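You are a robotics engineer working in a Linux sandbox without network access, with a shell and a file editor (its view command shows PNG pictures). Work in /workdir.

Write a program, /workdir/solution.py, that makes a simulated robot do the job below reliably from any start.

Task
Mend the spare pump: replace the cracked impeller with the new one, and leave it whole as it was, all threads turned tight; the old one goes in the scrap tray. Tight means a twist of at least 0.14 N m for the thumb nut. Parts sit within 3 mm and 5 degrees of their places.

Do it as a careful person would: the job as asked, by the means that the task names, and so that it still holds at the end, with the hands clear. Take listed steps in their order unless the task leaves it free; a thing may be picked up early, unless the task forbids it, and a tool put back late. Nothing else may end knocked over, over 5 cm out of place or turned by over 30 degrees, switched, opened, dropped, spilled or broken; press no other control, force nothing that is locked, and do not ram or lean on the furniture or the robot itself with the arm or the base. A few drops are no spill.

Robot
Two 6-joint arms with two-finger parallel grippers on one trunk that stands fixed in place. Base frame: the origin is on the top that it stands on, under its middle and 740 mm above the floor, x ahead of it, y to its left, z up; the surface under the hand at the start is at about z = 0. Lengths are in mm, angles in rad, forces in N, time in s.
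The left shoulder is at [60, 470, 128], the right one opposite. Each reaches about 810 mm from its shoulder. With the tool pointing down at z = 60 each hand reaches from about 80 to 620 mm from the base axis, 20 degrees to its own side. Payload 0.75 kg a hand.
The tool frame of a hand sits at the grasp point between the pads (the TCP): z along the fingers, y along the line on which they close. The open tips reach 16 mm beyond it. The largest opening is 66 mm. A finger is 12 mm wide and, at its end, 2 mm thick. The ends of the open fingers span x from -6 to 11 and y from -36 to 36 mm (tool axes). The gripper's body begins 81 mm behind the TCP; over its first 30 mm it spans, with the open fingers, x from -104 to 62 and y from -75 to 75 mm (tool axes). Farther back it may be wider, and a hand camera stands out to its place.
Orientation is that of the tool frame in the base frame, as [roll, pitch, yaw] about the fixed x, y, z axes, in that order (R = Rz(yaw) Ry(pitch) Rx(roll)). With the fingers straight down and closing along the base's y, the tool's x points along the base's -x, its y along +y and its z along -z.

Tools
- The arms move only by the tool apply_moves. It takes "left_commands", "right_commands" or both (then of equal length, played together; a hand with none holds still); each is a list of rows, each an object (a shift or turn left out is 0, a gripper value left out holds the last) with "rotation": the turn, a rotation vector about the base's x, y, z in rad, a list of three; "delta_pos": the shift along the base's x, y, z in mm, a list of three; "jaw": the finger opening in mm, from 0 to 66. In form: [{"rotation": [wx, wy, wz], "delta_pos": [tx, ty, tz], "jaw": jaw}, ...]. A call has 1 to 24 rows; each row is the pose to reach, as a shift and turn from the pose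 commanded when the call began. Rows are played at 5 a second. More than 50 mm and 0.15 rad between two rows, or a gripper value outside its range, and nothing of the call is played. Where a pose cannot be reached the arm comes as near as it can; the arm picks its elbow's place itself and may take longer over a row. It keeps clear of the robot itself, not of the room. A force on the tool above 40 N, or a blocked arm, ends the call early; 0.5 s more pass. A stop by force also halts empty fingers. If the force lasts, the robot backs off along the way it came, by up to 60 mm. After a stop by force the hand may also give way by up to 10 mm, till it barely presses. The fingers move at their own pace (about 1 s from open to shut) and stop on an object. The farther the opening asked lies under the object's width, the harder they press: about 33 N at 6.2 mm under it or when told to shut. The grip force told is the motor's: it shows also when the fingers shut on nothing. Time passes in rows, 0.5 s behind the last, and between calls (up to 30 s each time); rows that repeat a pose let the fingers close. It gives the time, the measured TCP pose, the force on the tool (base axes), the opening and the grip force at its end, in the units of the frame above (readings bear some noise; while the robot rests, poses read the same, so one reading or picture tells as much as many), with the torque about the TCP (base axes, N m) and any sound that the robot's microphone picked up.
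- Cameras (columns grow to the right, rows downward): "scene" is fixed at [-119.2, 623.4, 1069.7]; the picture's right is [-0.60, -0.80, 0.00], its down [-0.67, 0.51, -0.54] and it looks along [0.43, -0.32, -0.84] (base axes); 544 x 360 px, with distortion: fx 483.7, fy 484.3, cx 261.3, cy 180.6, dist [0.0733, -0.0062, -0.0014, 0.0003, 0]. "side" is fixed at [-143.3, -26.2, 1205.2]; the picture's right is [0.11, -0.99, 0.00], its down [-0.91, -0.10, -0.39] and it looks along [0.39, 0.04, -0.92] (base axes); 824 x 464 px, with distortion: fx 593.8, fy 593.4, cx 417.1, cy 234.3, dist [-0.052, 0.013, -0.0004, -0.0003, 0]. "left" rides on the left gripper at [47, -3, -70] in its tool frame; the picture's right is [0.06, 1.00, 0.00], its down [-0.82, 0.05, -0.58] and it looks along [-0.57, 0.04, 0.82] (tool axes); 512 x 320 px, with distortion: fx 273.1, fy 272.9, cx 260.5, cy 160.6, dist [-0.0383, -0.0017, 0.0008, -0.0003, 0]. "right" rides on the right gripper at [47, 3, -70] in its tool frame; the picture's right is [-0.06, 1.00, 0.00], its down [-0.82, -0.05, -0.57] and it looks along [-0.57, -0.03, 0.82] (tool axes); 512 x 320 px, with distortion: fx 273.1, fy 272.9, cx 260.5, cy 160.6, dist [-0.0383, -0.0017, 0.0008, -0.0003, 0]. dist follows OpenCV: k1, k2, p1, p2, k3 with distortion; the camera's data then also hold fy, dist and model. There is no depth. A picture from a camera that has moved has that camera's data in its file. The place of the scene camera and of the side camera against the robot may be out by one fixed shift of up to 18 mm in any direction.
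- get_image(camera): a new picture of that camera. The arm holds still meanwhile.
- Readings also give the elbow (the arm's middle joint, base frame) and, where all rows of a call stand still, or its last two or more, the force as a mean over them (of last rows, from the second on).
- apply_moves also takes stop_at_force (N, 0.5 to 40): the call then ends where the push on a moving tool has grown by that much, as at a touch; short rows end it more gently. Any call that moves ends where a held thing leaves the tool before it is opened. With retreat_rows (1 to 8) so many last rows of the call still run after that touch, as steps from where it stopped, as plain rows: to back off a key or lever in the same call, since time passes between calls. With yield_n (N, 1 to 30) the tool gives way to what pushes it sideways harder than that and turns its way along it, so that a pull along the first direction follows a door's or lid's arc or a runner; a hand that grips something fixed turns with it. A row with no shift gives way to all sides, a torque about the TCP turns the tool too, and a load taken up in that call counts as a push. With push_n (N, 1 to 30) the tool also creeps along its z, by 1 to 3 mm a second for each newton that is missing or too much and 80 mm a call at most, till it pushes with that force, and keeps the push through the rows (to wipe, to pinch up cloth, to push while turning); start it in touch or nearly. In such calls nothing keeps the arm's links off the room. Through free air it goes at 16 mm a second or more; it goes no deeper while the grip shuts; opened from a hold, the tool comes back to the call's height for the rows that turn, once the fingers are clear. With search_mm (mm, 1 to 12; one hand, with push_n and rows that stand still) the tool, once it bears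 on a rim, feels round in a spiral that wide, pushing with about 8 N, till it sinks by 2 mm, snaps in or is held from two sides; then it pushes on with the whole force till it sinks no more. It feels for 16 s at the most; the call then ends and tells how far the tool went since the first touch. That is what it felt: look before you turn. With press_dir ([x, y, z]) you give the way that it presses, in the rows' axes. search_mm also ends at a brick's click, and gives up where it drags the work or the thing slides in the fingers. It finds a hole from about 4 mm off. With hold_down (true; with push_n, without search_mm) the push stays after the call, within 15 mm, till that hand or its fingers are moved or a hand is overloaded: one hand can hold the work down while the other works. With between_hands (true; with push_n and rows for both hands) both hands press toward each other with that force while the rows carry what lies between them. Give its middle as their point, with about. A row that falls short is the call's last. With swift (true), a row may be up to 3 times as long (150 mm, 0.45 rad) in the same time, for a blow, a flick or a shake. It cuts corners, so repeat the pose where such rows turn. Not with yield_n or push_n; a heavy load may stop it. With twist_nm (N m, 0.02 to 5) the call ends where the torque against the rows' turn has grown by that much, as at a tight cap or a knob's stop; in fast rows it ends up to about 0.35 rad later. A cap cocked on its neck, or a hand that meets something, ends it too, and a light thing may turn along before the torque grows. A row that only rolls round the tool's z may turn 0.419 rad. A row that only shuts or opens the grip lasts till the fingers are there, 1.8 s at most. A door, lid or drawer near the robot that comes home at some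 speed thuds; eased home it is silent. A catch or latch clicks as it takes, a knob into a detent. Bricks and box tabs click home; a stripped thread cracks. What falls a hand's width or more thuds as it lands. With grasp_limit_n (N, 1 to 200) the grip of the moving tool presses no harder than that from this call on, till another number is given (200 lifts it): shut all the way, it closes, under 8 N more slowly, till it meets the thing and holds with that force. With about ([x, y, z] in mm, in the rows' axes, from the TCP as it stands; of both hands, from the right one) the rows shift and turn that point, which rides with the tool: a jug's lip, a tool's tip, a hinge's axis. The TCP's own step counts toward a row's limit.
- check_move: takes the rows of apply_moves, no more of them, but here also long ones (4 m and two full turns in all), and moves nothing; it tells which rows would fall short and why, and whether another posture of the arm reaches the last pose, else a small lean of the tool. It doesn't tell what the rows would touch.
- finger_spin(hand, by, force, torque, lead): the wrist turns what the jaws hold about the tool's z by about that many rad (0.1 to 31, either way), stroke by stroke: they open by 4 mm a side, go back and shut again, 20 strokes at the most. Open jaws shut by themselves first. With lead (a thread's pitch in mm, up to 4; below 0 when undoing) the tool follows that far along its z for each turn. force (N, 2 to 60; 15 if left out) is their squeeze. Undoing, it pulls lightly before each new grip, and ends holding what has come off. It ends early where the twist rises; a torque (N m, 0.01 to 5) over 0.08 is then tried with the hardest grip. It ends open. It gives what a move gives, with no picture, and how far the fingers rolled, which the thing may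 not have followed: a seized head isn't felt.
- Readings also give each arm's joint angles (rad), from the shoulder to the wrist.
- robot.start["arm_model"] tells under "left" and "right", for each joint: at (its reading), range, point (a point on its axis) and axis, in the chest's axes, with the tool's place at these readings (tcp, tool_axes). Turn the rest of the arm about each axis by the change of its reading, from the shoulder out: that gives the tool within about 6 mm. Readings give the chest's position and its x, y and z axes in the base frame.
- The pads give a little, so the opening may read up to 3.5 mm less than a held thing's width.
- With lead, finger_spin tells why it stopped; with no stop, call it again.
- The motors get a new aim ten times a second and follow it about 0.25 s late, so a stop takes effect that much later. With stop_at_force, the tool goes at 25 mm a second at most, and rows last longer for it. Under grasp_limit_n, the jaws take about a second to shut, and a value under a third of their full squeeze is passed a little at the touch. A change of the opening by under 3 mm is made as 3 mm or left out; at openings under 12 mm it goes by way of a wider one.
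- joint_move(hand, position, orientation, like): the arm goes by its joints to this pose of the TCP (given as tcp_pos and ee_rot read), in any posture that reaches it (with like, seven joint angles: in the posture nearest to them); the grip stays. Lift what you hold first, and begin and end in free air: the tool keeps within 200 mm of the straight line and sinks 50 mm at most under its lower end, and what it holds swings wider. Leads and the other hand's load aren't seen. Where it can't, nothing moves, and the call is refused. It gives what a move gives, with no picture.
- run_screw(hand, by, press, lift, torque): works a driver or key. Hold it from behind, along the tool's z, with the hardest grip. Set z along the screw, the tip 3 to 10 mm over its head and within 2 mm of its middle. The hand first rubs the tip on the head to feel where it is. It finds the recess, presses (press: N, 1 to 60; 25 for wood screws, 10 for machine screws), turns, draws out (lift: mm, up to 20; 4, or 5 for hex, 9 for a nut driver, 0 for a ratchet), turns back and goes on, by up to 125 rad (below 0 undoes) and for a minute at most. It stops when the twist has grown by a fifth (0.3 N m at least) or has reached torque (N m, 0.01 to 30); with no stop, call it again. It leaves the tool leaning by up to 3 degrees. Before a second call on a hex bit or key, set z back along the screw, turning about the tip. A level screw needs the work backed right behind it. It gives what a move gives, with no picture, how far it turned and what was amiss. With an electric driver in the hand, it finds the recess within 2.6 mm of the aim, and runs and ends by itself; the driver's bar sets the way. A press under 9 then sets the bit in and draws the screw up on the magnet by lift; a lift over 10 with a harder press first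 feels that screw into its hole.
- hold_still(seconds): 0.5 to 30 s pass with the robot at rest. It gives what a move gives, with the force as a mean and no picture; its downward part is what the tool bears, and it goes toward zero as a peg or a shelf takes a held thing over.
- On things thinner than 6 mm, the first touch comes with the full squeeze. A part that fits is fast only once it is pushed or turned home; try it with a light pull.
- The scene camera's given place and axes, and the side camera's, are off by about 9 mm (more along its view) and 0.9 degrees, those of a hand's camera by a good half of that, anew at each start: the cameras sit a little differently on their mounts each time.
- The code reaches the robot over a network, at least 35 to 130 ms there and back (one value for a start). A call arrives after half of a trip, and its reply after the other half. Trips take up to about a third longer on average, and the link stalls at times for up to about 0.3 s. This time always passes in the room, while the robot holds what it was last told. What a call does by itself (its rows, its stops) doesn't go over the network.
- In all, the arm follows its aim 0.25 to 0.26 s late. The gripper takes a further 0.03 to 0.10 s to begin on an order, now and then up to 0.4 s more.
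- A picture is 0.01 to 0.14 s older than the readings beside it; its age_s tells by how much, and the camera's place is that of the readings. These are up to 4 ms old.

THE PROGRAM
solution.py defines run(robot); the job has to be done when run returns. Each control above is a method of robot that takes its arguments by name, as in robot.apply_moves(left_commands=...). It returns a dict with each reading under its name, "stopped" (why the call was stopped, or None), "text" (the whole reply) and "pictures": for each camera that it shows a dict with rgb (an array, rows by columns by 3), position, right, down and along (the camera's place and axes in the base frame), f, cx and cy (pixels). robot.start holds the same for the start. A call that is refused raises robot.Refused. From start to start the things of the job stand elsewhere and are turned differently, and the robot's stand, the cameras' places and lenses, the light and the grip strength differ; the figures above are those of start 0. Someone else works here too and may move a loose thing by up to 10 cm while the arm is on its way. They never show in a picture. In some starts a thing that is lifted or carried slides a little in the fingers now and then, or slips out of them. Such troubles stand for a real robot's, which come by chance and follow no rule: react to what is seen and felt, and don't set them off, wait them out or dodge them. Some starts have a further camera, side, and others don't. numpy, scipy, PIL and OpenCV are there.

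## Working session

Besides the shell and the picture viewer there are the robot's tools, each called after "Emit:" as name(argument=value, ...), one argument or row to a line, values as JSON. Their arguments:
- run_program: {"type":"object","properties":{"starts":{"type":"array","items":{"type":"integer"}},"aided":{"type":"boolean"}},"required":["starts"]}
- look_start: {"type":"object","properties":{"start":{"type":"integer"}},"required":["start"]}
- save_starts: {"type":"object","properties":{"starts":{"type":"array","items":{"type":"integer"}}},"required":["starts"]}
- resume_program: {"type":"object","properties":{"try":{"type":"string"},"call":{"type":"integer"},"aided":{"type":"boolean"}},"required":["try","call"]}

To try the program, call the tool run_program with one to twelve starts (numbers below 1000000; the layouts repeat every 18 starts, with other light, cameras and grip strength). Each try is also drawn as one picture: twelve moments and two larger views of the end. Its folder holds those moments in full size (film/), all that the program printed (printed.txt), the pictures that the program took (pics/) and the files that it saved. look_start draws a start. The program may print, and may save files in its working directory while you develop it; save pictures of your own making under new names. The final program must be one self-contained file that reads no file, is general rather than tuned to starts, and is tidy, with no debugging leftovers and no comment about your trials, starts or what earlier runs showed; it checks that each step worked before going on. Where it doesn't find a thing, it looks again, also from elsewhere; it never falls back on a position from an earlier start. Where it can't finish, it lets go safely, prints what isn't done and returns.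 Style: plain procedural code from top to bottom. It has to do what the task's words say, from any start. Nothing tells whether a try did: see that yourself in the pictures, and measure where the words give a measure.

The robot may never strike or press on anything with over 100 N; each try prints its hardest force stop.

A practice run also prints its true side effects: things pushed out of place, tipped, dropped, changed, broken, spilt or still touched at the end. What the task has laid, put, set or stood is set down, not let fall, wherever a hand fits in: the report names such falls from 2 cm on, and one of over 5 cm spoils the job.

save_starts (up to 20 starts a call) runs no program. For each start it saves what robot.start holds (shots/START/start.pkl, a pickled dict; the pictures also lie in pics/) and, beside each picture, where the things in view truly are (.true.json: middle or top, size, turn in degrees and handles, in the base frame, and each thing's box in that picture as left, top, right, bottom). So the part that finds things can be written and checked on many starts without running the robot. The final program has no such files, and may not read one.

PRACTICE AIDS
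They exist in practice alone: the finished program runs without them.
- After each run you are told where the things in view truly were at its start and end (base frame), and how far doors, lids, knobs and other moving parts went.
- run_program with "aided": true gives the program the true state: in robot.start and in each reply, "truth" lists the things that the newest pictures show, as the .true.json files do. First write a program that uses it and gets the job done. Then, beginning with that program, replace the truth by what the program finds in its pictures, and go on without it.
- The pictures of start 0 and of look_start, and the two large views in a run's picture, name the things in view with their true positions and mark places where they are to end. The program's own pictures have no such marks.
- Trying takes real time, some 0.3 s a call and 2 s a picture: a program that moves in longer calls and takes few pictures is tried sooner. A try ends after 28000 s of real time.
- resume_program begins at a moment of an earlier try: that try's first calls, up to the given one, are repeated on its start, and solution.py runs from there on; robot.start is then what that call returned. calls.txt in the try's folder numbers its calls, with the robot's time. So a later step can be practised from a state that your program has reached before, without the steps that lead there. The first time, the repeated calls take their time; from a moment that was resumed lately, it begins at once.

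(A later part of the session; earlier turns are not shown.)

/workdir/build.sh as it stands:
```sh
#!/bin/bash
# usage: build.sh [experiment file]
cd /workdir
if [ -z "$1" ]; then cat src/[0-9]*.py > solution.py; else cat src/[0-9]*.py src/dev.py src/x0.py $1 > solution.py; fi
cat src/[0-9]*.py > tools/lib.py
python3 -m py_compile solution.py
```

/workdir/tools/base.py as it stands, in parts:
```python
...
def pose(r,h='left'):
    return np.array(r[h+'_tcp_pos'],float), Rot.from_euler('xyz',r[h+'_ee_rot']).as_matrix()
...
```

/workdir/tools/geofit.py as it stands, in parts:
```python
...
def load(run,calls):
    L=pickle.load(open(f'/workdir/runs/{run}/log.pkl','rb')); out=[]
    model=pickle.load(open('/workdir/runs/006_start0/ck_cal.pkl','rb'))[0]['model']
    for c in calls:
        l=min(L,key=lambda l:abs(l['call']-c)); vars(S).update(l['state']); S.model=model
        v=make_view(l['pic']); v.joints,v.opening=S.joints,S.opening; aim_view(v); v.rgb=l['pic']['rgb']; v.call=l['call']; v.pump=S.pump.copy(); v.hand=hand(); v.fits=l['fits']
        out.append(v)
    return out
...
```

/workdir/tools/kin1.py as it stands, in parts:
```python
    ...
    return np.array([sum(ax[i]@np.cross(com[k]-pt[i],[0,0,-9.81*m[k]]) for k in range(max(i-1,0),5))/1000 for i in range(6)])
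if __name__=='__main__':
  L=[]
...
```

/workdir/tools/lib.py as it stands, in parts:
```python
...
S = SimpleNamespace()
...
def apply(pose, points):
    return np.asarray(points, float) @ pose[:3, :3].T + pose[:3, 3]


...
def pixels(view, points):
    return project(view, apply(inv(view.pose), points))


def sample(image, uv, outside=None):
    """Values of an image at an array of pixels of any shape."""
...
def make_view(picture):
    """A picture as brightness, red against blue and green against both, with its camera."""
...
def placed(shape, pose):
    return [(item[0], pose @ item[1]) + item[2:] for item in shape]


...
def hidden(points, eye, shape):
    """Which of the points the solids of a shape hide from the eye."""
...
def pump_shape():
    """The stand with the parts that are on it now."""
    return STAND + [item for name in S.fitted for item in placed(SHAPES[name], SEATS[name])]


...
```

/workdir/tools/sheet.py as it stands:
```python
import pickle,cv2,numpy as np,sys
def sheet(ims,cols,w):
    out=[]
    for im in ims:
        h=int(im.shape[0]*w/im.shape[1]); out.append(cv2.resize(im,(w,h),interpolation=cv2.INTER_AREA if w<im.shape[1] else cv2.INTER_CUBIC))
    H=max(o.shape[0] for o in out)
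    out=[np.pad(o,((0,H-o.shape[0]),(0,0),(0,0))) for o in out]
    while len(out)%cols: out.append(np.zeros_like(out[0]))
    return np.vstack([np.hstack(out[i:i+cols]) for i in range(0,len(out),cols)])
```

```bash
cd /workdir; cat src/30_shapes.py src/40_arm.py
```

```text
# ---------------------------------------------------------------- the shapes of the things

def stud_pose(index, height=0.0):
    return spin(STUD_ANGLES[index]) @ shift(STUD_CIRCLE, 0, height)


def stand_shape():
    here = frame()
    shape = [("drum", here, 57.5, 75, DECK), ("block", here, (-50, -30, 17), (30, 30, 72)),
             ("far", here, 57.5, DECK, 100), ("near", here, 57.5, 74.8, 100),
             ("ring", here, 34.15, DECK, 60), ("ring", here, 31.15, DECK, 60)]
    for index in range(3):
        stud = stud_pose(index)
        shape += [("drum", stud, 2.3, DECK, 132), ("sides", stud, 2.2, 86, 120, 10), ("near", stud, 2.2, DECK, 8),
                  ("sides", stud, 2.5, 125, 131, 3), ("far", stud, 2.5, 131.8, 8)]
    for quarter in range(4):
        side = spin(quarter * np.pi / 2)
        shape += [("line", side, (74.7, -73, 17), (74.7, 73, 17), 24),
                  ("ring", side @ shift(62.1, 62.1), 4.2, 17.2, 12)]
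    return shape


def housing_shape():
    here = frame()
    outlet = frame(turn([0, -np.pi / 2, 0]), (0, 0, 17))
    shape = [("drum", here, 35.1, 0, 39.3), ("drum", here, 12.1, 39, 67.8), ("drum", outlet, 11, 0, 63),
             ("ring", here, 35.1, 38.8, 60), ("near", here, 35.1, 0, 60), ("sides", here, 35.1, 3, 37, 8),
             ("ring", here, 9.3, 67.8, 24), ("sides", outlet, 10.7, 38, 54, 6)]
    for index in range(3):
        boss = stud_pose(index)
        shape += [("drum", boss, 7.82, 0, 40.1), ("block", boss, (-16, -3, 0), (-4, 3, 38)),
                  ("sides", boss, 7.82, 3, 38, 8), ("near", boss, 7.82, 0, 16), ("far", boss, 7.82, 40.1, 20),
                  ("ring", boss, 3.16, 40.1, 10)]
    return shape


def nut_shape():
    here = frame()
    return [("drum", here, 10.3, 6.5, 15.8), ("drum", here, 6.7, 0, 7),
            ("far", here, 10.3, 15.6, 48), ("near", here, 10.3, 6.5, 48), ("sides", here, 10.3, 7.3, 14.8, 4),
            ("ring", here, 2.55, 16, 16)]


def cap_shape():
    here = frame()
    return [("drum", here, 7.6, 0, 11), ("far", here, 7.65, 10.3, 56), ("near", here, 7.65, 0, 56),
            ("sides", here, 7.65, 1, 10, 6)]


def impeller_shape():
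    here = frame()
    shape = [("drum", here, 25.1, 0, 2.3), ("far", here, 25.1, 2.3, 60), ("near", here, 25.1, 0.2, 60),
             ("drum", here, 8.5, 0, 21.3), ("ring", here, 8.5, 21.3, 30), ("sides", here, 8.5, 13, 20, 4)]
    for quarter in range(4):
        vane = spin(quarter * np.pi / 2)
        shape += [("block", vane, (8, -1.25, 1), (25.1, 1.25, 12.1)), ("line", vane, (3.25, -2.4, 22), (3.25, 2.4, 22), 4)]
        shape += [("line", vane, (10, side, 12.1), (24, side, 12.1), 6) for side in (-1.25, 1.25)]
    return shape


STAND, HOUSING, NUT, CAP, IMPELLER = stand_shape(), housing_shape(), nut_shape(), cap_shape(), impeller_shape()
SHAPES = {"housing": HOUSING, "nut 1": NUT, "nut 2": NUT, "nut 3": NUT, "cap": CAP, "old impeller": IMPELLER, "new impeller": IMPELLER}
SEATS = {"cap": shift(z=107.6), "old impeller": shift(z=85), "new impeller": shift(z=85), "housing": shift(z=DECK), **{f"nut {i + 1}": stud_pose(i, NUT_SEAT) for i in range(3)}}


def pump_shape():
    """The stand with the parts that are on it now."""
    return STAND + [item for name in S.fitted for item in placed(SHAPES[name], SEATS[name])]


def finger_corners(opening, side):
    """Corners of a finger's outline from the hand camera: outer edge, tip and far edge."""
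    corners = np.array([(15.1, 15.4, -15), (9.1, 1.6, TIP), (9.1, 0, TIP), (-0.8, -0.1, TIP), (-12, 3, -15)])
    return (corners + [0, opening / 2, 0]) * [1, side, 1]


# ---------------------------------------------------------------- the arm

def arm(joints):
    """The tool's pose at these joint angles, and its Jacobian (turn first, then shift)."""
    pose, axes, points = shift(*S.chest), [], []
    for angle, index in zip(joints, JOINTS):
        axis = np.array(S.model["axis"][index]) / norm(S.model["axis"][index])
        point = np.array(S.model["point"][index])
        axes.append(pose[:3, :3] @ axis)
        points.append(apply(pose, point))
        rotation = turn(axis * (angle - S.model["at"][index]))
        pose = pose @ frame(rotation, point - rotation @ point)
    pose = pose @ frame(turn(rotvec(np.array(S.model["tool_axes"]).T)), S.model["tcp"])
    return pose, np.vstack([np.transpose(axes), np.cross(axes, pose[:3, 3] - np.array(points)).T])


def difference(goal, pose):
    return np.r_[rotvec(goal[:3, :3] @ pose[:3, :3].T), goal[:3, 3] - pose[:3, 3]]


def true_pose(joints):
    """Where the tool really is at these joint readings."""
    return S.correction @ arm(joints + S.offsets)[0]


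def hand():
    return true_pose(S.joints)


def joints_for(goal, near=None):
    """The joint readings that put the tool at the goal, or None where it is out of reach."""
    goal = inv(S.correction) @ goal
    if near is None:
        out = goal[:2, 3] - S.shoulder
        waist = -np.arctan2(out[1], out[0])
        near = np.array([waist, 0.1, 1.7, 0, 1.35, wrap(waist + hand_yaw(goal))])
    joints = near + S.offsets
    for _ in range(25):
        pose, jacobian = arm(joints)
        error = difference(goal, pose)
        if norm(error * [200, 200, 200, 1, 1, 1]) < 0.01:
            joints = joints - S.offsets
            joints[5] = wrap(joints[5])
            return joints if np.all(joints > S.limits[:, 0]) and np.all(joints < S.limits[:, 1]) else None
        step = np.linalg.solve(jacobian, error)
        joints = joints + step * min(1, 0.4 / np.abs(step).max())
    return None


def read(reply):
    """Take in the readings of a reply."""
    S.reply = reply
    S.joints = np.array(reply["left_joint angles"])[JOINTS]
    S.opening = reply["left_opening"]
    return reply


def command(rows, **options):
    """Play rows on the left hand. Returns why they were stopped, or None."""
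    stopped = read(S.robot.apply_moves(left_commands=rows, **options))["stopped"]
    if S.held and S.opening < S.width - 4:
        raise Slipped(f"the {S.held} slipped out of the fingers")
    return stopped


def play(path, jaw=None, **options):
    """Move through a list of joint angles, taken relative to the present readings."""
    last = S.joints
    for first in range(0, len(path), 20):
        origin = arm(last - SAG)[0]
        steps = [difference(arm(joints - SAG)[0], origin) for joints in path[first:first + 20]]
        rows = [{"rotation": step[:3].tolist(), "delta_pos": step[3:].tolist()} for step in steps]
        if jaw is not None:
            rows[0]["jaw"] = jaw
        stopped = command(rows, **options)
        if stopped:
            return stopped
        last = path[first + len(rows) - 1]
    return None


def move(goal, step=30.0, jaw=None, **options):
    """Move the tool in a straight line. Returns why it was stopped, or None."""
    start, end = hand(), joints_for(goal)
    if end is None:
        raise Failed("a pose is out of the arm's reach")
    count = int(max(norm(goal[:3, 3] - start[:3, 3]) / step, np.abs(end - S.joints).max() / 0.08)) + 1
    path = []
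    for part in np.arange(1, count + 1) / count:
        joints = S.joints + part * (end - S.joints)
        pose = true_pose(joints)
        pose[:3, 3] = start[:3, 3] + part * (goal[:3, 3] - start[:3, 3])
        on_line = joints_for(pose, joints)
        path.append(joints if on_line is None else on_line)
    return play(path, jaw, **options)


def go(goal, step=30.0, jaw=None):
    """Move through free air to within a few millimetres of a pose."""
    for _ in range(3):
        if move(goal, step, jaw):
            raise Failed("the arm met something on its way")
        error = difference(goal, hand())
        if norm(error[3:]) < 8 and norm(error[:3]) < 0.04:
            return
    raise Failed("the arm does not get where it is sent")


def line_up(goal, depth=TIP, within=0.6):
    """Bring the point this deep along the fingers over its goal.

    Each try ends with the same short way down, so the joints' friction always pulls the same way.
    """
    target = joints_for(goal)
    if target is None:
        raise Failed("a pose is out of the arm's reach")
    away = joint_step(9) + SHAKE
    for attempt in range(9):
        aim = S.joints + (target - S.joints) * (1 if attempt < 2 else 0.7)
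        if play([aim + away * part for part in (1, 1, 0.6, 0.3, 0.1, 0)]):
            raise Failed("the arm met something on its way")
        error = difference(goal @ shift(z=depth), hand() @ shift(z=depth))
        if norm(error[3:5]) < within + 0.08 * attempt and abs(error[5]) < 2.5 and norm(error[:3]) < 0.012:
            break


def joint_step(rise):
    """The change of the joints that raises the tool by so much."""
    return np.linalg.solve(arm(S.joints + S.offsets)[1], [0, 0, 0, 0, 0, rise])


def climb(rise, step=10.0, **options):
    """Move straight up, or down if the rise is negative."""
    return move(shift(z=rise) @ hand(), step, **options)


def lower_to(height):
    """Creep down to a height of the tool. Returns whether it got there without a touch."""
    for _ in range(6):
        left = hand()[2, 3] - height
        if left < 0.7:
            return True
        if climb(-max(left - 1.5, 0.7 * left, 1.0), 4, stop_at_force=10):
            break
    return hand()[2, 3] - height < 2


def roll(angle, rise=0.0, pace=0.4, **options):
    """Turn the wrist alone, clockwise from above, while the hand rises by so much."""
    change = joint_step(rise) - [0, 0, 0, 0, 0, angle]
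    count = int(abs(angle) / pace) + 1
    return play([S.joints + change * k / count for k in range(1, count + 1)], **options)


def set_jaw(opening):
    command([{"jaw": opening}] * 3)
    return S.opening


def look():
    """A picture from the hand camera, with its calibrated pose and the fingers blanked out."""
    view = make_view(S.robot.get_image(camera="left")["pictures"]["left"])
    view.joints, view.opening = S.joints, S.opening
    return aim_view(view) if S.mount is not None else view


def aim_view(view):
    view.pose = true_pose(view.joints) @ S.mount
    fingers = np.zeros(view.blind.shape, np.uint8)
    for side in (-1, 1):
        corners = project(view, apply(inv(S.mount), finger_corners(view.opening, side)))
        outer = corners[1] + 20 * (corners[0] - corners[1])
        inner = corners[3] + 20 * (corners[4] - corners[3])
        cv2.fillPoly(fingers, [np.round([outer, *corners[1:4], inner]).astype(np.int32)], 1)
    view.fingers = fingers
    view.blind = np.maximum(view.blind, cv2.dilate(fingers, np.ones((7, 7), np.uint8)))
    return view
```

```bash
cd /workdir; cat src/50_calib.py src/dev.py; cat tools/show.py
```

```text
# ---------------------------------------------------------------- calibration

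def calibrate_mount(views, stated):
    """Where the camera sits on the hand, from the outline of the fingers in its pictures."""
    def finger_edges(view, mount):
        points, normals = [], []
        for side in (-1, 1):
            corners = finger_corners(view.opening, side)
            for start, end, count in zip(corners, corners[1:], (24, 1, 8, 24)):
                points.append(start + (np.arange(count)[:, None] + 1) / (count + 1) * (end - start))
                way = np.diff(project(view, apply(inv(mount), [start, end])), axis=0)[0]
                normals.append(np.tile(side * np.array([-way[1], way[0]]) / norm(way), (count, 1)))
        return apply(inv(mount), np.vstack(points)), np.vstack(normals)

    across = np.arange(-12, 12.1, 1.0)
    moves = np.stack(np.meshgrid(across, across, 2 * across), -1).reshape(-1, 3)
    score = 0
    for view in views:
        points, normals = finger_edges(view, stated)
        uv = project(view, points - moves[:, None])
        bright = cv2.GaussianBlur(view.colour[..., 0], (0, 0), 1.5)
        score = score + np.clip(sample(bright, uv + 2 * normals) - sample(bright, uv - 2 * normals), -0.5, 0.5).mean(1)
    six = np.r_[0, 0, 0, moves[score.argmax()]]
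    for reach in (6, 3, 2):
        seen = []
        for view in views:
            points, normals = finger_edges(view, stated @ nudge(six))
            steps = np.arange(-reach - 1, reach + 1.01, 0.25)
            line = project(view, points)[:, None] + normals[:, None] * steps[:, None]
            profile = np.exp(sample(view.colour[..., 0], line))
            rise = profile[:, 8:] - profile[:, :-8]
            edge = line[np.arange(len(line)), rise.argmax(1) + 4]
            seen.append((view, edge, normals, (rise.max(1) > 15) & (sample(view.blind, edge, 1) < 0.1)))

        def gaps(six):
            mount = stated @ nudge(six)
            return np.concatenate([six[:3] / 0.01] + [
                ((project(view, finger_edges(view, mount)[0]) - edge) * normals).sum(1)[good]
                for view, edge, normals, good in seen])

        fit = least_squares(gaps, six, loss="cauchy", f_scale=reach / 4, x_scale=[0.01] * 3 + [1] * 3)
        six = fit.x
    if np.mean(np.abs(fit.fun) < 1) < 0.7:
        raise Failed("the hand camera does not show the fingers clearly")
    return stated @ nudge(six)


def calibrate_arm():
    """Fit the joints' offsets and the pump's place to all sightings of the pump so far."""
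    def gaps(values):
        pump = shift(*values[6:8]) @ spin(values[8])
        out = [values[:6] / [0.02, 0.02, 0.02, 0.06, 0.06, 0.06]]
        for joints, camera in S.sightings:
            error = difference(pump @ camera @ shift(z=100), arm(joints + values[:6])[0] @ S.mount @ shift(z=100))
            out.append(error / ([0.004] * 3 + [0.8] * 3))
        return np.concatenate(out)

    fit = least_squares(gaps, np.r_[S.offsets, S.pump[:2, 3], heading(S.pump)], loss="soft_l1",
                        x_scale=[0.01] * 6 + [1, 1, 0.01])
    S.offsets, S.pump, S.correction = fit.x[:6], shift(*fit.x[6:8]) @ spin(fit.x[8]), frame()
    return fit.fun[6:].reshape(-1, 6)


def fit_pump(view, pose, turn_slack, shift_slack, reach, others=()):
    """Fit the pump to a picture; the slacks are taken about a point at the housing's top."""
    pivot = shift(z=120)
    shape = placed(pump_shape(), inv(pivot))
    start = slide_onto_edges(view, shape, pose @ pivot, reach, others)
    reaches = (10, 8, 6, 4, 3, 2) if reach > 15 else (5, 3, 2)
    found, share = fit_shape(view, shape, start, [turn_slack] * 3 + [shift_slack] * 3, others, reaches, pose @ pivot)
    return found @ inv(pivot), share


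def rings(radii, heights, count=24):
    angle = np.arange(count) * 2 * np.pi / count
    return np.array([(r * np.cos(a), r * np.sin(a), z) for r in radii for z in heights for a in angle])


def pump_candidates(view):
    """Places where a picture has a white body on a dark disc amid wood, with scores, the best first."""
    bright, warm = view.colour[..., 0], view.colour[..., 1]
    wood_bright, wood_warm = np.median(view.colour[(warm > 0.45) & (warm < 1.0)], 0)[:2]
    plain = np.clip((wood_warm - warm - 0.05) / 0.25, 0, 1)
    light = np.clip((bright - wood_bright + 0.65) / 0.3, 0, 1)
    maps = [(plain * light).astype(np.float32), (plain * (1 - light)).astype(np.float32), (1 - plain).astype(np.float32)]
    surfaces = [np.vstack([rings((20, 30), (123,)), rings((36,), (95, 110))]),
                np.vstack([rings((44, 52), (84,)), rings((58,), (79,))]), rings((78, 95), (18,))]
    scored = []
    for x in np.arange(0, 600, 80.0):
        for y in np.arange(-400, 700, 80.0):
            patch = np.stack(np.meshgrid(x + np.arange(0, 80, 4.0), y + np.arange(0, 80, 4.0), [0.0]), -1).reshape(-1, 3)
            score = 1
            for image, points in zip(maps, surfaces):
                points = points[~hidden(points, view.pose[:3, 3] - patch.mean(0), pump_shape())]
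                uv = pixels(view, patch[:, None] + points)
                clear = 1 - sample(view.blind, uv, 1)
                score = score * (sample(image, uv) * clear).sum(1) / np.maximum(clear.sum(1), 0.7 * len(points) + 1)
            scored.append((score.max(), patch[score.argmax()]))
    best = []
    for score, place in sorted(scored, key=lambda entry: -entry[0]):
        if score > 0.2 and all(norm(place - other) > 60 for _, other in best):
            best.append((score, place))
    return best[:3]


def recognise_pump(view):
    """The pump's pose in a picture whose camera pose is known only roughly, or None."""
    best, best_share = None, 0.62
    for _, place in pump_candidates(view):
        sight = place + [0, 0, 110] - view.pose[:3, 3]
        trials = [shift(*(place + sight / norm(sight) * along)) @ spin(yaw)
                  for along in (0, -18, 18) for yaw in np.arange(0, 2 * np.pi, np.pi / 12)]
        rough = [fit_shape(view, placed(pump_shape(), shift(z=-110)), pose @ shift(z=110), [0.1] * 3 + [20] * 3,
                           reaches=(10, 6, 3)) for pose in trials]
        for pose, _ in sorted(rough, key=lambda trial: -trial[1])[:4]:
            pose, share = fit_pump(view, pose @ shift(z=-110), 0.1, 20, 16)
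            if share > best_share and pose[2, 2] > 0.97 and abs(apply(pose, [0, 0, 110])[2] - 110) < 45:
                best, best_share = pose, share
        if best is not None:
            break
    return best


def viewpoint(target, yaw, height):
    """A pose of the hand from which the target shows just ahead of the fingertips."""
    back = 0.36 * (height + 70 - target[2]) - 47
    return hand_down([target[0] - back * np.cos(yaw), target[1] - back * np.sin(yaw), height], yaw)


def outward(point):
    """The direction from the shoulder to a point: the hand's yaw with the wrist in mid range."""
    return np.arctan2(point[1] - S.shoulder[1], point[0] - S.shoulder[0])


def find_pump(start):
    """Find the pump with the fixed cameras, then with the hand's, and calibrate on it."""
    stated = inv(hand()) @ make_view(start["pictures"]["left"]).pose
    fixed = [make_view(start["pictures"][name]) for name in ("side", "scene") if name in start["pictures"]]
    guesses = [guess for view in fixed for guess in pump_candidates(view)]
    places = [place for _, place in sorted(guesses, key=lambda guess: -guess[0])[:2]]
    places += [np.array([x, y, 0.0]) for x in (200, 330) for y in (130, 280, -20)]
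    high = max(hand()[2, 3], 310)
    for place in places:
        goal = viewpoint(place + [0, 0, 100], outward(place) + 0.6, high)
        if joints_for(goal) is None or norm(goal[:2, 3]) < 150:
            continue
        go(goal)
        if S.mount is None:
            set_jaw(30)
            narrow = look()
            set_jaw(66)
            S.mount = calibrate_mount([make_finger_view(start), narrow, look()], stated)
        view = look()
        pose = recognise_pump(view)
        if pose is not None:
            break
    else:
        raise Failed("the pump was not found")
    S.pump = shift(*apply(pose, [0, 0, 110])[:2]) @ spin(heading(pose))
    S.sightings = [(view.joints, inv(pose) @ view.pose)]
    calibrate_arm()
    views = [view]
    for turn_by, height in ((1.5, 290), (2.6, 240), (0.0, 210), (-1.2, 290), (-2.5, 240)):
        centre = apply(S.pump, [0, 0, 100])
        go(viewpoint(centre, outward(centre) + turn_by, height))
        views.append(look())
        pose, share = fit_pump(views[-1], S.pump, 0.03, 8, 24)
        if share > 0.62:
            S.sightings.append((S.joints, inv(pose) @ views[-1].pose))
            calibrate_arm()
    if len(S.sightings) < 4:
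        raise Failed("the pump does not show clearly enough to calibrate on")
    return [aim_view(view) for view in views]


def make_finger_view(start):
    view = make_view(start["pictures"]["left"])
    view.opening = start["left_opening"]
    return view


def sight_pump(others=()):
    """Look at the pump and correct the hand's pose by it. Returns the picture."""
    view = look()
    for reach in (6, 20):
        pose, share = fit_pump(view, S.pump, 0.004, 2.0, reach, others)
        if share > 0.55:
            S.correction = S.pump @ inv(pose) @ S.correction
            return aim_view(view)
    raise Failed("the pump does not show where it was")


def begin(robot):
    """Set up the state, and take the right hand out of the way."""
    start = robot.start
    S.robot, S.model, S.chest = robot, start["arm_model"]["left"], start["chest position"]
    S.shoulder = np.array(S.model["point"][0][:2])
    S.limits = np.array(S.model["range"])[JOINTS] + [0.1, -0.1]
    S.offsets, S.correction, S.mount, S.held = np.zeros(6), frame(), None, None
    S.fitted = [name for name in SEATS if name != "new impeller"]
    read(start)
    away = np.array([260, -470, 325]) - start["right_tcp_pos"]
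    if away[1] < -50:
        read(robot.apply_moves(right_commands=[{"delta_pos": (away * k / 16).tolist()} for k in range(1, 17)]))


# ================================================================ DEV
import pickle, time as _time, os, traceback
np.set_printoptions(precision=2, suppress=True, linewidth=200)
DEV=SimpleNamespace(n=0,calls=0,log=[],truth={},verbose=True)
class Spy:
    def __init__(s,robot): s._r=robot; s.start=robot.start; s.Refused=robot.Refused
    def __getattr__(s,name):
        f=getattr(s._r,name)
        def g(**kw):
            r=f(**kw); DEV.calls+=1
            if name=='get_image': DEV.pic=r['pictures'][kw['camera']]
            if r.get('truth') is not None: DEV.truth=r['truth']
            extra=[l for l in r['text'].split('\n') if not l.startswith(('time:','left_','right_','chest','taken','left joints allow'))]
            extra=[l for l in extra if 'changed by as much as was asked' not in l]
            if extra: print('   #%d'%DEV.calls,name,'|',' / '.join(extra))
            return r
        return g
def truth(*names):
    for t in DEV.truth:
        if any(n in t['name'] for n in names): print('   TRUE',t['name'],t.get('centre'),'yaw',t['yaw'],'tilt',t.get('tilt'),t.get('foot_top_z'))
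def status(tag=''):
    h=hand(); r=S.reply
    print('   #%d t%.0f'%(DEV.calls,r['time']),tag,'hand',apply(inv(S.pump),h[:3,3]),'lean',np.degrees(h[:2,2]),'yaw%.1f'%np.degrees(hand_yaw(h)),'F',r['left_force'],'Tz',r['left_ft_torque'][2],'jaw',r['left_opening'],r['left_grip_force'])
def state(): return {k:v for k,v in vars(S).items() if k not in('robot',)}
def checkpoint(name):
    pickle.dump((state(),DEV.calls),open('ck_%s.pkl'%name,'wb')); print('CHECKPOINT',name,'call',DEV.calls)
def restore(robot,path):
    st,DEV.calls=pickle.load(open(path,'rb')); vars(S).update(st); S.robot=Spy(robot)
    if 'left_opening' in robot.start: read(robot.start)
_look=look
def look():
    v=_look(); v.rgb=DEV.pic['rgb']; v.call=DEV.calls
    DEV.log.append(dict(call=DEV.calls,pic=DEV.pic,state=pickle.loads(pickle.dumps({k:x for k,x in state().items() if k not in('reply','sightings','model','free','views')})),fits=[],truth=DEV.truth))
    return v
_fit_shape=fit_shape
def fit_shape(view,shape,pose,slack,others=(),reaches=(6,4,3,2),prior=None):
    p,q=_fit_shape(view,shape,pose,slack,others,reaches,prior)
    if DEV.log and getattr(view,'call',None)==DEV.log[-1]['call'] and reaches[-1]<=2:
        DEV.log[-1]['fits'].append((q,edges_in_view(view,shape,p,others)[1].astype(np.float32),inv(view.pose)@p))
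    return p,q
_fit_pump=fit_pump
def fit_pump(view,pose,*a,**k):
    p,q=_fit_pump(view,pose,*a,**k); d=difference(p@shift(z=120),pose@shift(z=120))
    if DEV.verbose: print('   #%d pump fit %.2f'%(DEV.calls,q),np.degrees(d[:3]),d[3:])
    return p,q
def finish():
    pickle.dump(DEV.log,open('log.pkl','wb'))
def guarded(f):
    def run(robot):
        DEV.log=[]; DEV.calls=0
        try: f(robot)
        except Exception: traceback.print_exc(); print(traceback.format_exc())
        finish()
    return run
"""show.py RUN out cols zoom crop(x0,y0,x1,y1|-) calls... : pictures with fit overlays"""
import sys,pickle; sys.path.insert(0,'/workdir/tools')
from sheet import *
run,out,cols,z,crop=sys.argv[1:6]; z=float(z)
L=pickle.load(open(f'/workdir/runs/{run}/log.pkl','rb')); ims=[]
for c in sys.argv[6:]:
    raw=c.endswith('r'); c=int(c.rstrip('r'))
    l=min(L,key=lambda l:abs(l['call']-c))
    im=cv2.resize(l['pic']['rgb'][:,:,::-1],None,fx=z,fy=z,interpolation=cv2.INTER_CUBIC)
    if not raw:
      for (q,uv,_),col in zip(l['fits'][::-1][:3],[(0,255,0),(255,0,255),(255,255,0)]):
        for u in uv: cv2.circle(im,tuple(int(v) for v in np.round(((u+0.5)*z-0.5)*16)),14,col,-1,cv2.LINE_AA,4)
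    if crop!='-':
        x0,y0,x1,y1=[int(int(v)*z) for v in crop.split(',')]; im=im[y0:y1,x0:x1].copy()
    cv2.putText(im,'#%d '%l['call']+' '.join('%.2f'%f[0] for f in l['fits'][-4:]),(5,im.shape[0]-8),0,0.6,(0,255,255),2); ims.append(im)
cv2.imwrite(f'/workdir/view/{out}.png',sheet(ims,int(cols),ims[0].shape[1]))
```

```bash
cd /workdir; cat src/x1.py tools/sheet.py; ls runs | tail -40; ls runs/022_start0; cat runs/022_start0/printed.txt | head -40; ls shots | head -50; cat shots/0/pics/*side.true.json | head -80
```

```text
@guarded
def run(robot):
    robot=Spy(robot); DEV.verbose=False
    begin(robot)
    S.views=find_pump(robot.start)
    r=calibrate_arm()
    print('pump',S.pump[:2,3],np.degrees(heading(S.pump)),'off',np.degrees(S.offsets),'n',len(S.sightings),'res',np.sqrt((r**2).mean(0))*([0.23]*3+[0.8]*3))
    checkpoint('cal')
import pickle,cv2,numpy as np,sys
def sheet(ims,cols,w):
    out=[]
    for im in ims:
        h=int(im.shape[0]*w/im.shape[1]); out.append(cv2.resize(im,(w,h),interpolation=cv2.INTER_AREA if w<im.shape[1] else cv2.INTER_CUBIC))
    H=max(o.shape[0] for o in out)
    out=[np.pad(o,((0,H-o.shape[0]),(0,0),(0,0))) for o in out]
    while len(out)%cols: out.append(np.zeros_like(out[0]))
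    return np.vstack([np.hstack(out[i:i+cols]) for i in range(0,len(out),cols)])
002_start1
003_start0
004_start0
005_start0
005_start3
006_start0
007_start0
008_start0
009_start0
009_start3
010_start0
011_start0
012_start0
013_start0
014_start0
015_start0
016_start0
017_start0
018_start0
019_start0
020_start0
021_start0
022_start0
022_start1
022_start2
022_start3
022_start4
022_start5
022_start6
022_start7
022_start8
023_start10
023_start11
023_start12
023_start13
023_start14
023_start15
023_start16
023_start17
023_start9
calls.txt
ck_cal.pkl
film
film.png
log.pkl
pics
printed.txt
solution.py
pump [242.27 188.84] -1.6391608384345329 off [ 0.02 -0.37  0.22  5.61 -0.81 -2.37] n 6 res [0.3  0.34 0.09 0.4  0.26 0.25]
CHECKPOINT cal call 17
0
1
10
11
12
13
14
15
16
17
2
3
4
5
6
7
8
9
{"time_s": 0.0, "things": [{"name": "new impeller", "centre": [397.0, 198.0, 11.0], "size": [50.0, 50.0, 22.0], "yaw": -115.0, "tilt": 0, "foot_top_z": [0.0, 22.0], "box": [339, 203, 361, 224]}, {"name": "pump housing", "centre": [245.0, 200.0, 117.0], "size": [103.0, 121.0, 68.0], "yaw": -90.0, "tilt": 0, "foot_top_z": [83.0, 151.0], "box": [304, 233, 357, 291]}, {"name": "thumb nut", "centre": [298.0, 200.0, 132.0], "size": [21.0, 21.0, 16.0], "yaw": -90.0, "tilt": 0, "foot_top_z": [124.0, 140.0], "box": [328, 224, 339, 236]}, {"name": "thumb nut", "centre": [230.0, 244.0, 132.0], "size": [21.0, 21.0, 16.0], "yaw": -90.0, "tilt": 0, "foot_top_z": [124.0, 140.0], "box": [300, 254, 311, 266]}, {"name": "thumb nut", "centre": [230.0, 156.0, 132.0], "size": [21.0, 21.0, 16.0], "yaw": -90.0, "tilt": 0, "foot_top_z": [124.0, 140.0], "box": [344, 259, 356, 270]}, {"name": "scrap", "top": [259.0, 66.0, 4.0], "size": [124.0, 94.0], "yaw": 178.0}, {"name": "leaflet", "centre": [554.0, 503.0, 133.0], "size":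 [420.0, 193.0, 265.0], "yaw": -94.0, "tilt": 0, "foot_top_z": [0.0, 265.0], "box": [107, 33, 329, 190]}, {"name": "scrap tray", "centre": [259.0, 66.0, 14.0], "size": [130.0, 100.0, 28.0], "yaw": 178.0, "tilt": 0, "foot_top_z": [0.0, 28.0], "box": [373, 244, 428, 309]}]}
```

View /workdir/start0/pics/000_side.png

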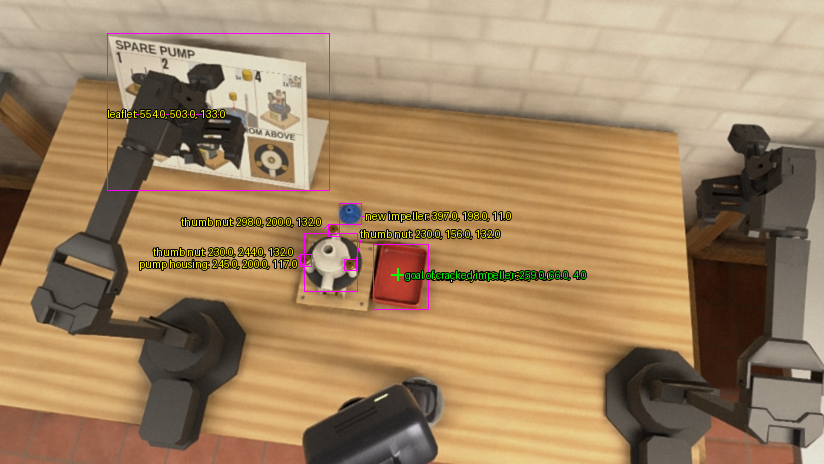

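```bash
cd /workdir; cat > tools/mos.py <<'EOF'
import sys,pickle,json,glob; sys.path.insert(0,'/workdir/tools')
from lib import *
from sheet import sheet
def ck(i):
    p=f'/workdir/runs/{"022" if i<9 else "023"}_start{i}/ck_cal.pkl'
    st,c=pickle.load(open(p,'rb')); vars(S).clear(); vars(S).update(st); return c
def things(i):
    f=glob.glob(f'/workdir/shots/{i}/pics/*scene.true.json')[0]
    t={}
    for g in glob.glob(f'/workdir/shots/{i}/pics/*.true.json'):
        for th in json.load(open(g))['things']: t[th['name']]=th
    return t
if __name__=='__main__':
    ims=[]
    X,Y=np.meshgrid(np.arange(600,-100,-2.0),np.arange(700,-300,-2.0),indexing='ij')
    G=np.stack([X,Y,0*X],-1)
    for i in map(int,sys.argv[1:]):
        ck(i); acc=[]
        for v in S.views:
            uv=pixels(v,G); ok=(sample(v.blind,uv,1)<0.1)&(apply(inv(v.pose),G)[...,2]>50)
            im=sample(v.rgb.astype(np.float32),uv); im[~ok]=np.nan; acc.append(im)
        m=np.nan_to_num(np.nanmedian(acc,0)).astype(np.uint8)[...,::-1].copy()
        cv2.putText(m,str(i),(5,20),0,0.7,(0,255,255),2)
        ims.append(m)
    cv2.imwrite('/workdir/view/mos.png',sheet(ims,3,500))
EOF
./build.sh; OMP_NUM_THREADS=1 python3 tools/mos.py 0 1 2 3 4 5 6 7 8 2>&1 | grep -v Warn
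```

```text
  m=np.nan_to_num(np.nanmedian(acc,0)).astype(np.uint8)[...,::-1].copy()
```

View /workdir/view/mos.png

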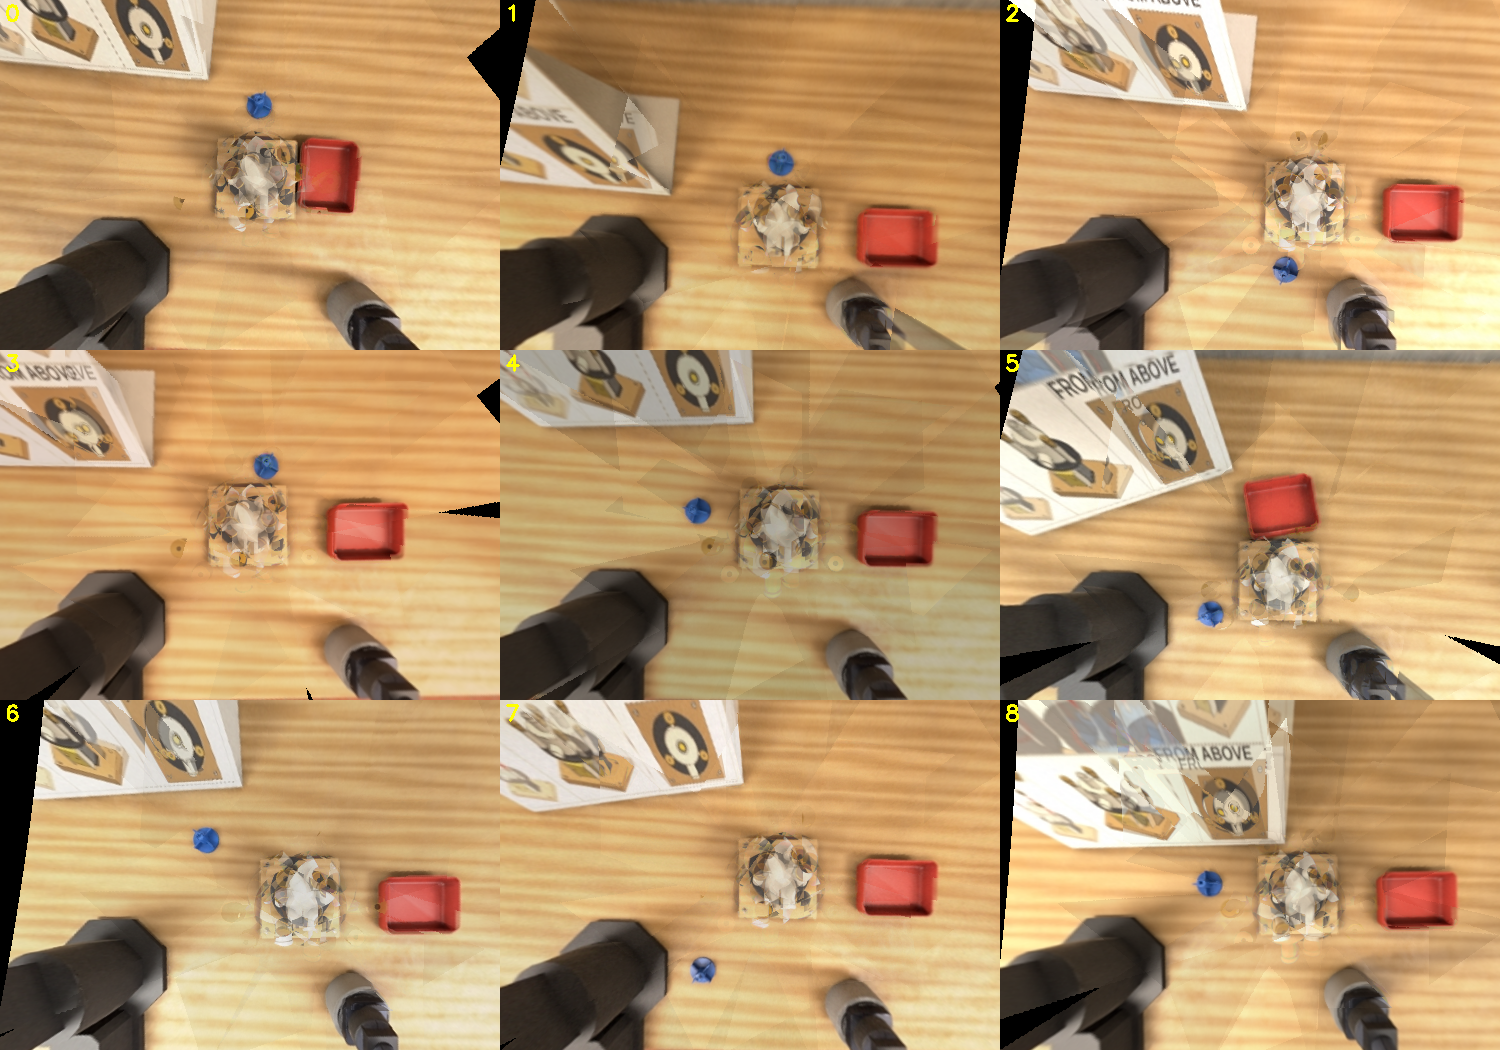

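```bash
cd /workdir; OMP_NUM_THREADS=1 python3 tools/mos.py 9 10 11 12 13 14 15 16 17 2>&1 | grep -v Warn; python3 - <<'EOF'
import sys; sys.path.insert(0,'/workdir/tools')
from mos import *
for i in range(18):
    t=things(i)
    print(i,[ (k[:8],t[k]['centre'][:2],t[k]['yaw']) for k in ('pump housing','new impeller','scrap tray','leaflet') if k in t])
EOF
```

```text
  m=np.nan_to_num(np.nanmedian(acc,0)).astype(np.uint8)[...,::-1].copy()
0 [('pump hou', [245.0, 200.0], -90.0), ('new impe', [397.0, 198.0], -115.0), ('scrap tr', [259.0, 66.0], 178.0), ('leaflet', [554.0, 503.0], -94.0)]
1 [('pump hou', [145.0, 150.0], -90.0), ('new impe', [278.0, 148.0], 79.0), ('leaflet', [316.0, 569.0], -93.0)]
2 [('pump hou', [195.0, 100.0], -90.0), ('new impe', [66.0, 134.0], 161.0), ('leaflet', [491.0, 420.0], -94.0)]
3 [('pump hou', [245.0, 200.0], -90.0), ('new impe', [369.0, 162.0], -120.0), ('leaflet', [471.0, 595.0], -92.0)]
4 [('pump hou', [245.0, 150.0], -90.0), ('new impe', [284.0, 312.0], 168.0), ('leaflet', [548.0, 417.0], -88.0)]
5 [('pump hou', [145.0, 150.0], -90.0), ('new impe', [82.0, 283.0], -67.0), ('scrap tr', [289.0, 147.0], -80.0), ('leaflet', [392.0, 472.0], -71.0)]
6 [('pump hou', [195.0, 100.0], -90.0), ('new impe', [318.0, 285.0], -131.0), ('leaflet', [508.0, 426.0], -87.0)]
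7 [('pump hou', [245.0, 150.0], -90.0), ('new impe', [65.0, 297.0], -132.0), ('leaflet', [502.0, 441.0], -82.0)]
8 [('pump hou', [195.0, 100.0], -90.0), ('new impe', [225.0, 276.0], 4.0), ('leaflet', [397.0, 334.0], -90.0)]
9 [('pump hou', [195.0, 50.0], -90.0), ('new impe', [345.0, 28.0], 47.0), ('scrap tr', [185.0, -170.0], -90.0), ('leaflet', [419.0, 428.0], -82.0)]
10 [('pump hou', [245.0, 150.0], -90.0), ('new impe', [315.0, 383.0], -133.0), ('leaflet', [542.0, 437.0], -83.0)]
11 [('pump hou', [245.0, 200.0], -90.0), ('new impe', [270.0, 343.0], -110.0), ('leaflet', [528.0, 390.0], -98.0)]
12 [('pump hou', [145.0, 150.0], -90.0), ('new impe', [155.0, 324.0], 166.0), ('leaflet', [418.0, 410.0], -81.0)]
13 [('pump hou', [145.0, 150.0], -90.0), ('new impe', [10.0, 244.0], 152.0), ('leaflet', [387.0, 385.0], -77.0)]
14 [('pump hou', [145.0, 50.0], -90.0), ('new impe', [305.0, 16.0], -29.0), ('scrap tr', [135.0, -170.0], -90.0), ('leaflet', [390.0, 364.0], -96.0)]
15 [('pump hou', [145.0, 150.0], -90.0), ('new impe', [181.0, 302.0], -145.0), ('leaflet', [417.0, 418.0], -93.0)]
16 [('pump hou', [145.0, 0.0], -90.0), ('new impe', [122.0, 274.0], -85.0), ('scrap tr', [135.0, -220.0], -90.0), ('leaflet', [433.0, 344.0], -98.0)]
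17 [('pump hou', [145.0, 150.0], -90.0), ('new impe', [153.0, 279.0], -108.0), ('leaflet', [385.0, 322.0], -95.0)]
```

View /workdir/view/mos.png

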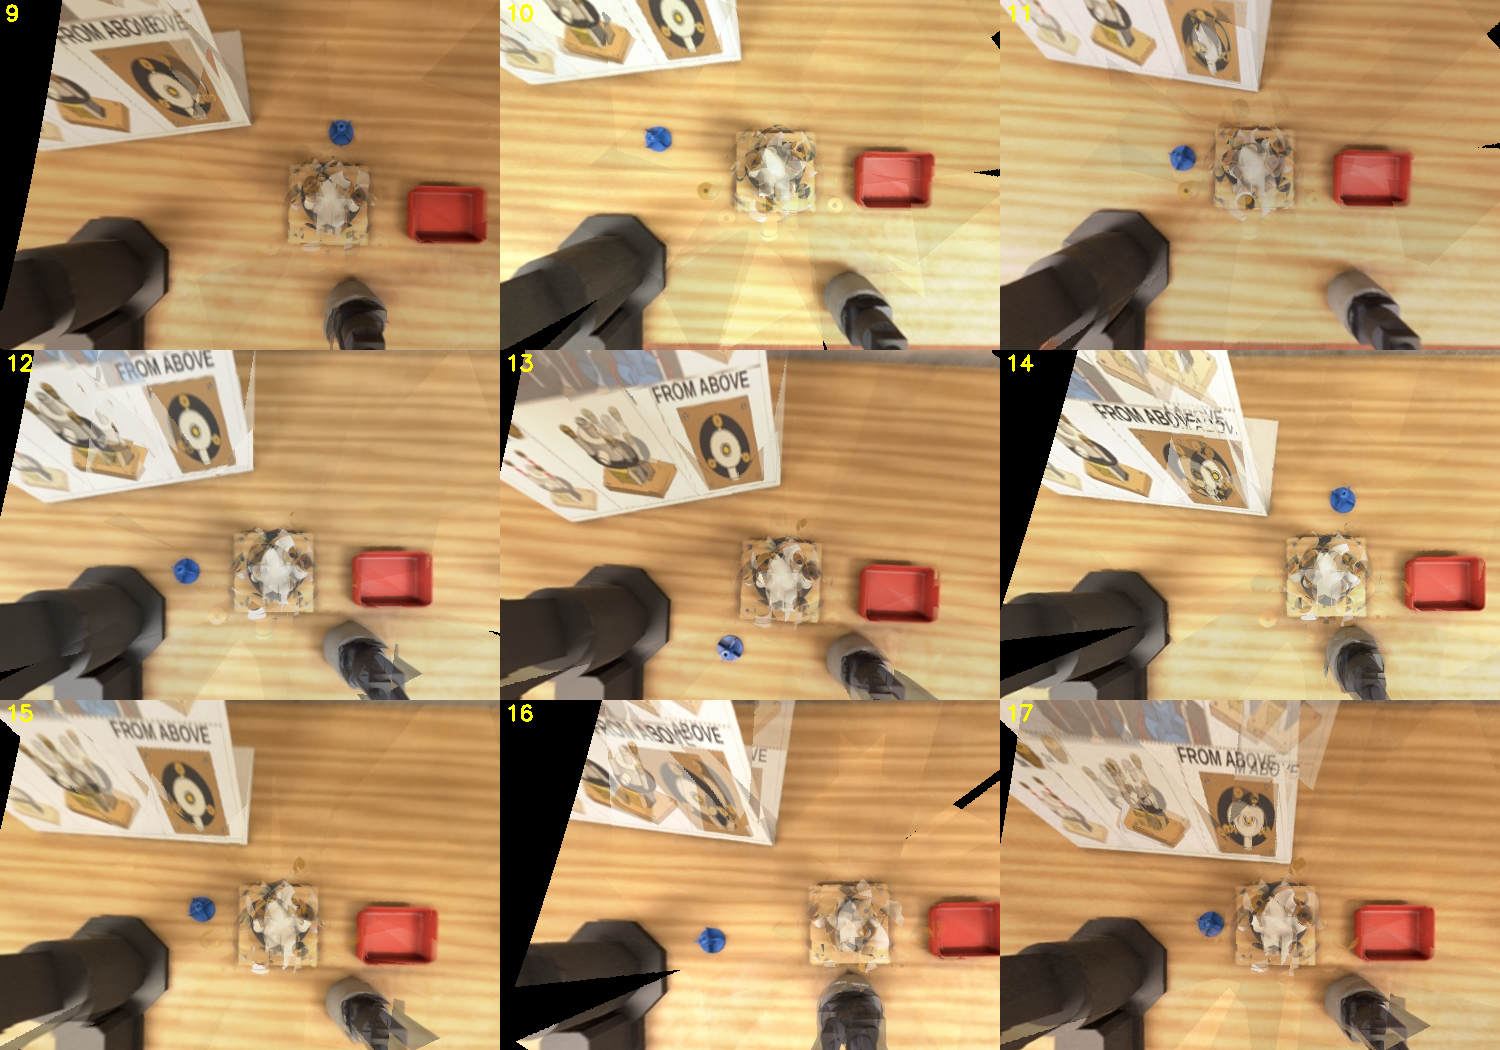

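```bash
cd /workdir; cat > tools/col.py <<'EOF'
import sys; sys.path.insert(0,'/workdir/tools')
from mos import *
import warnings; warnings.simplefilter('ignore')
np.set_printoptions(precision=2,suppress=True,linewidth=200)
X,Y=np.meshgrid(np.arange(600,-100,-4.0),np.arange(700,-300,-4.0),indexing='ij')
G=np.stack([X,Y,0*X],-1)
ims=[]
for i in range(18):
    ck(i); acc=[]; t=things(i)
    for v in S.views:
        uv=pixels(v,G); ok=(sample(v.blind,uv,1)<0.1)&(apply(inv(v.pose),G)[...,2]>50)
        ok&=~hidden(G.reshape(-1,3),v.pose[:3,3],placed(pump_shape(),S.pump)).reshape(ok.shape)
        im=sample(v.colour,uv); im[~ok]=np.nan; acc.append(im)
    m=np.nanmedian(acc,0)
    w=m[(m[...,1]>0.45)&(m[...,1]<1.0)]
    def at(p,r=12): return np.nanmedian(m[np.hypot(X-p[0],Y-p[1])<r],0)
    print(i,'wood',np.median(w,0),np.percentile(w,[2,98],axis=0).T.ravel(),'imp',at(t['new impeller']['centre']),'tray',at(t['scrap tray']['centre'],30))
    d=np.nan_to_num(m-np.median(w,0))
    ims.append(np.clip(128+d*[100,200,400],0,255).astype(np.uint8))
cv2.imwrite('/workdir/view/mos.png',sheet(ims,6,250))
EOF
OMP_NUM_THREADS=1 python3 tools/col.py; python3 - <<'EOF'
import sys,pickle; sys.path.insert(0,'/workdir/tools')
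from lib import *
st=pickle.load(open('/workdir/shots/0/start.pkl','rb'))
v=make_view(st['pictures']['side'])
def hit(uv,z):
    d=v.pose[:3,:3]@np.r_[(np.array(uv)-v.centre)/v.focal,1]; return v.pose[:3,3]+d*(z-v.pose[2,3])/d[2]
print(hit((306,63),265),hit((308,190),0),hit((329,119),0))
EOF
```

```text
0 wood [5.19 0.59 0.07] [ 4.75  5.36  0.46  0.82 -0.23  0.09] imp [ 4.69 -0.75 -0.04] tray [ 4.87  0.95 -0.32]
[594.12692258 277.95840268 265.        ] [448.60413262 292.00106513   0.        ] [643.54628068 277.43921732   0.        ]Traceback (most recent call last):
  File "/workdir/tools/col.py", line 17, in <module>
    print(i,'wood',np.median(w,0),np.percentile(w,[2,98],axis=0).T.ravel(),'imp',at(t['new impeller']['centre']),'tray',at(t['scrap tray']['centre'],30))
                                                                                                                           ~^^^^^^^^^^^^^^
KeyError: 'scrap tray'
```

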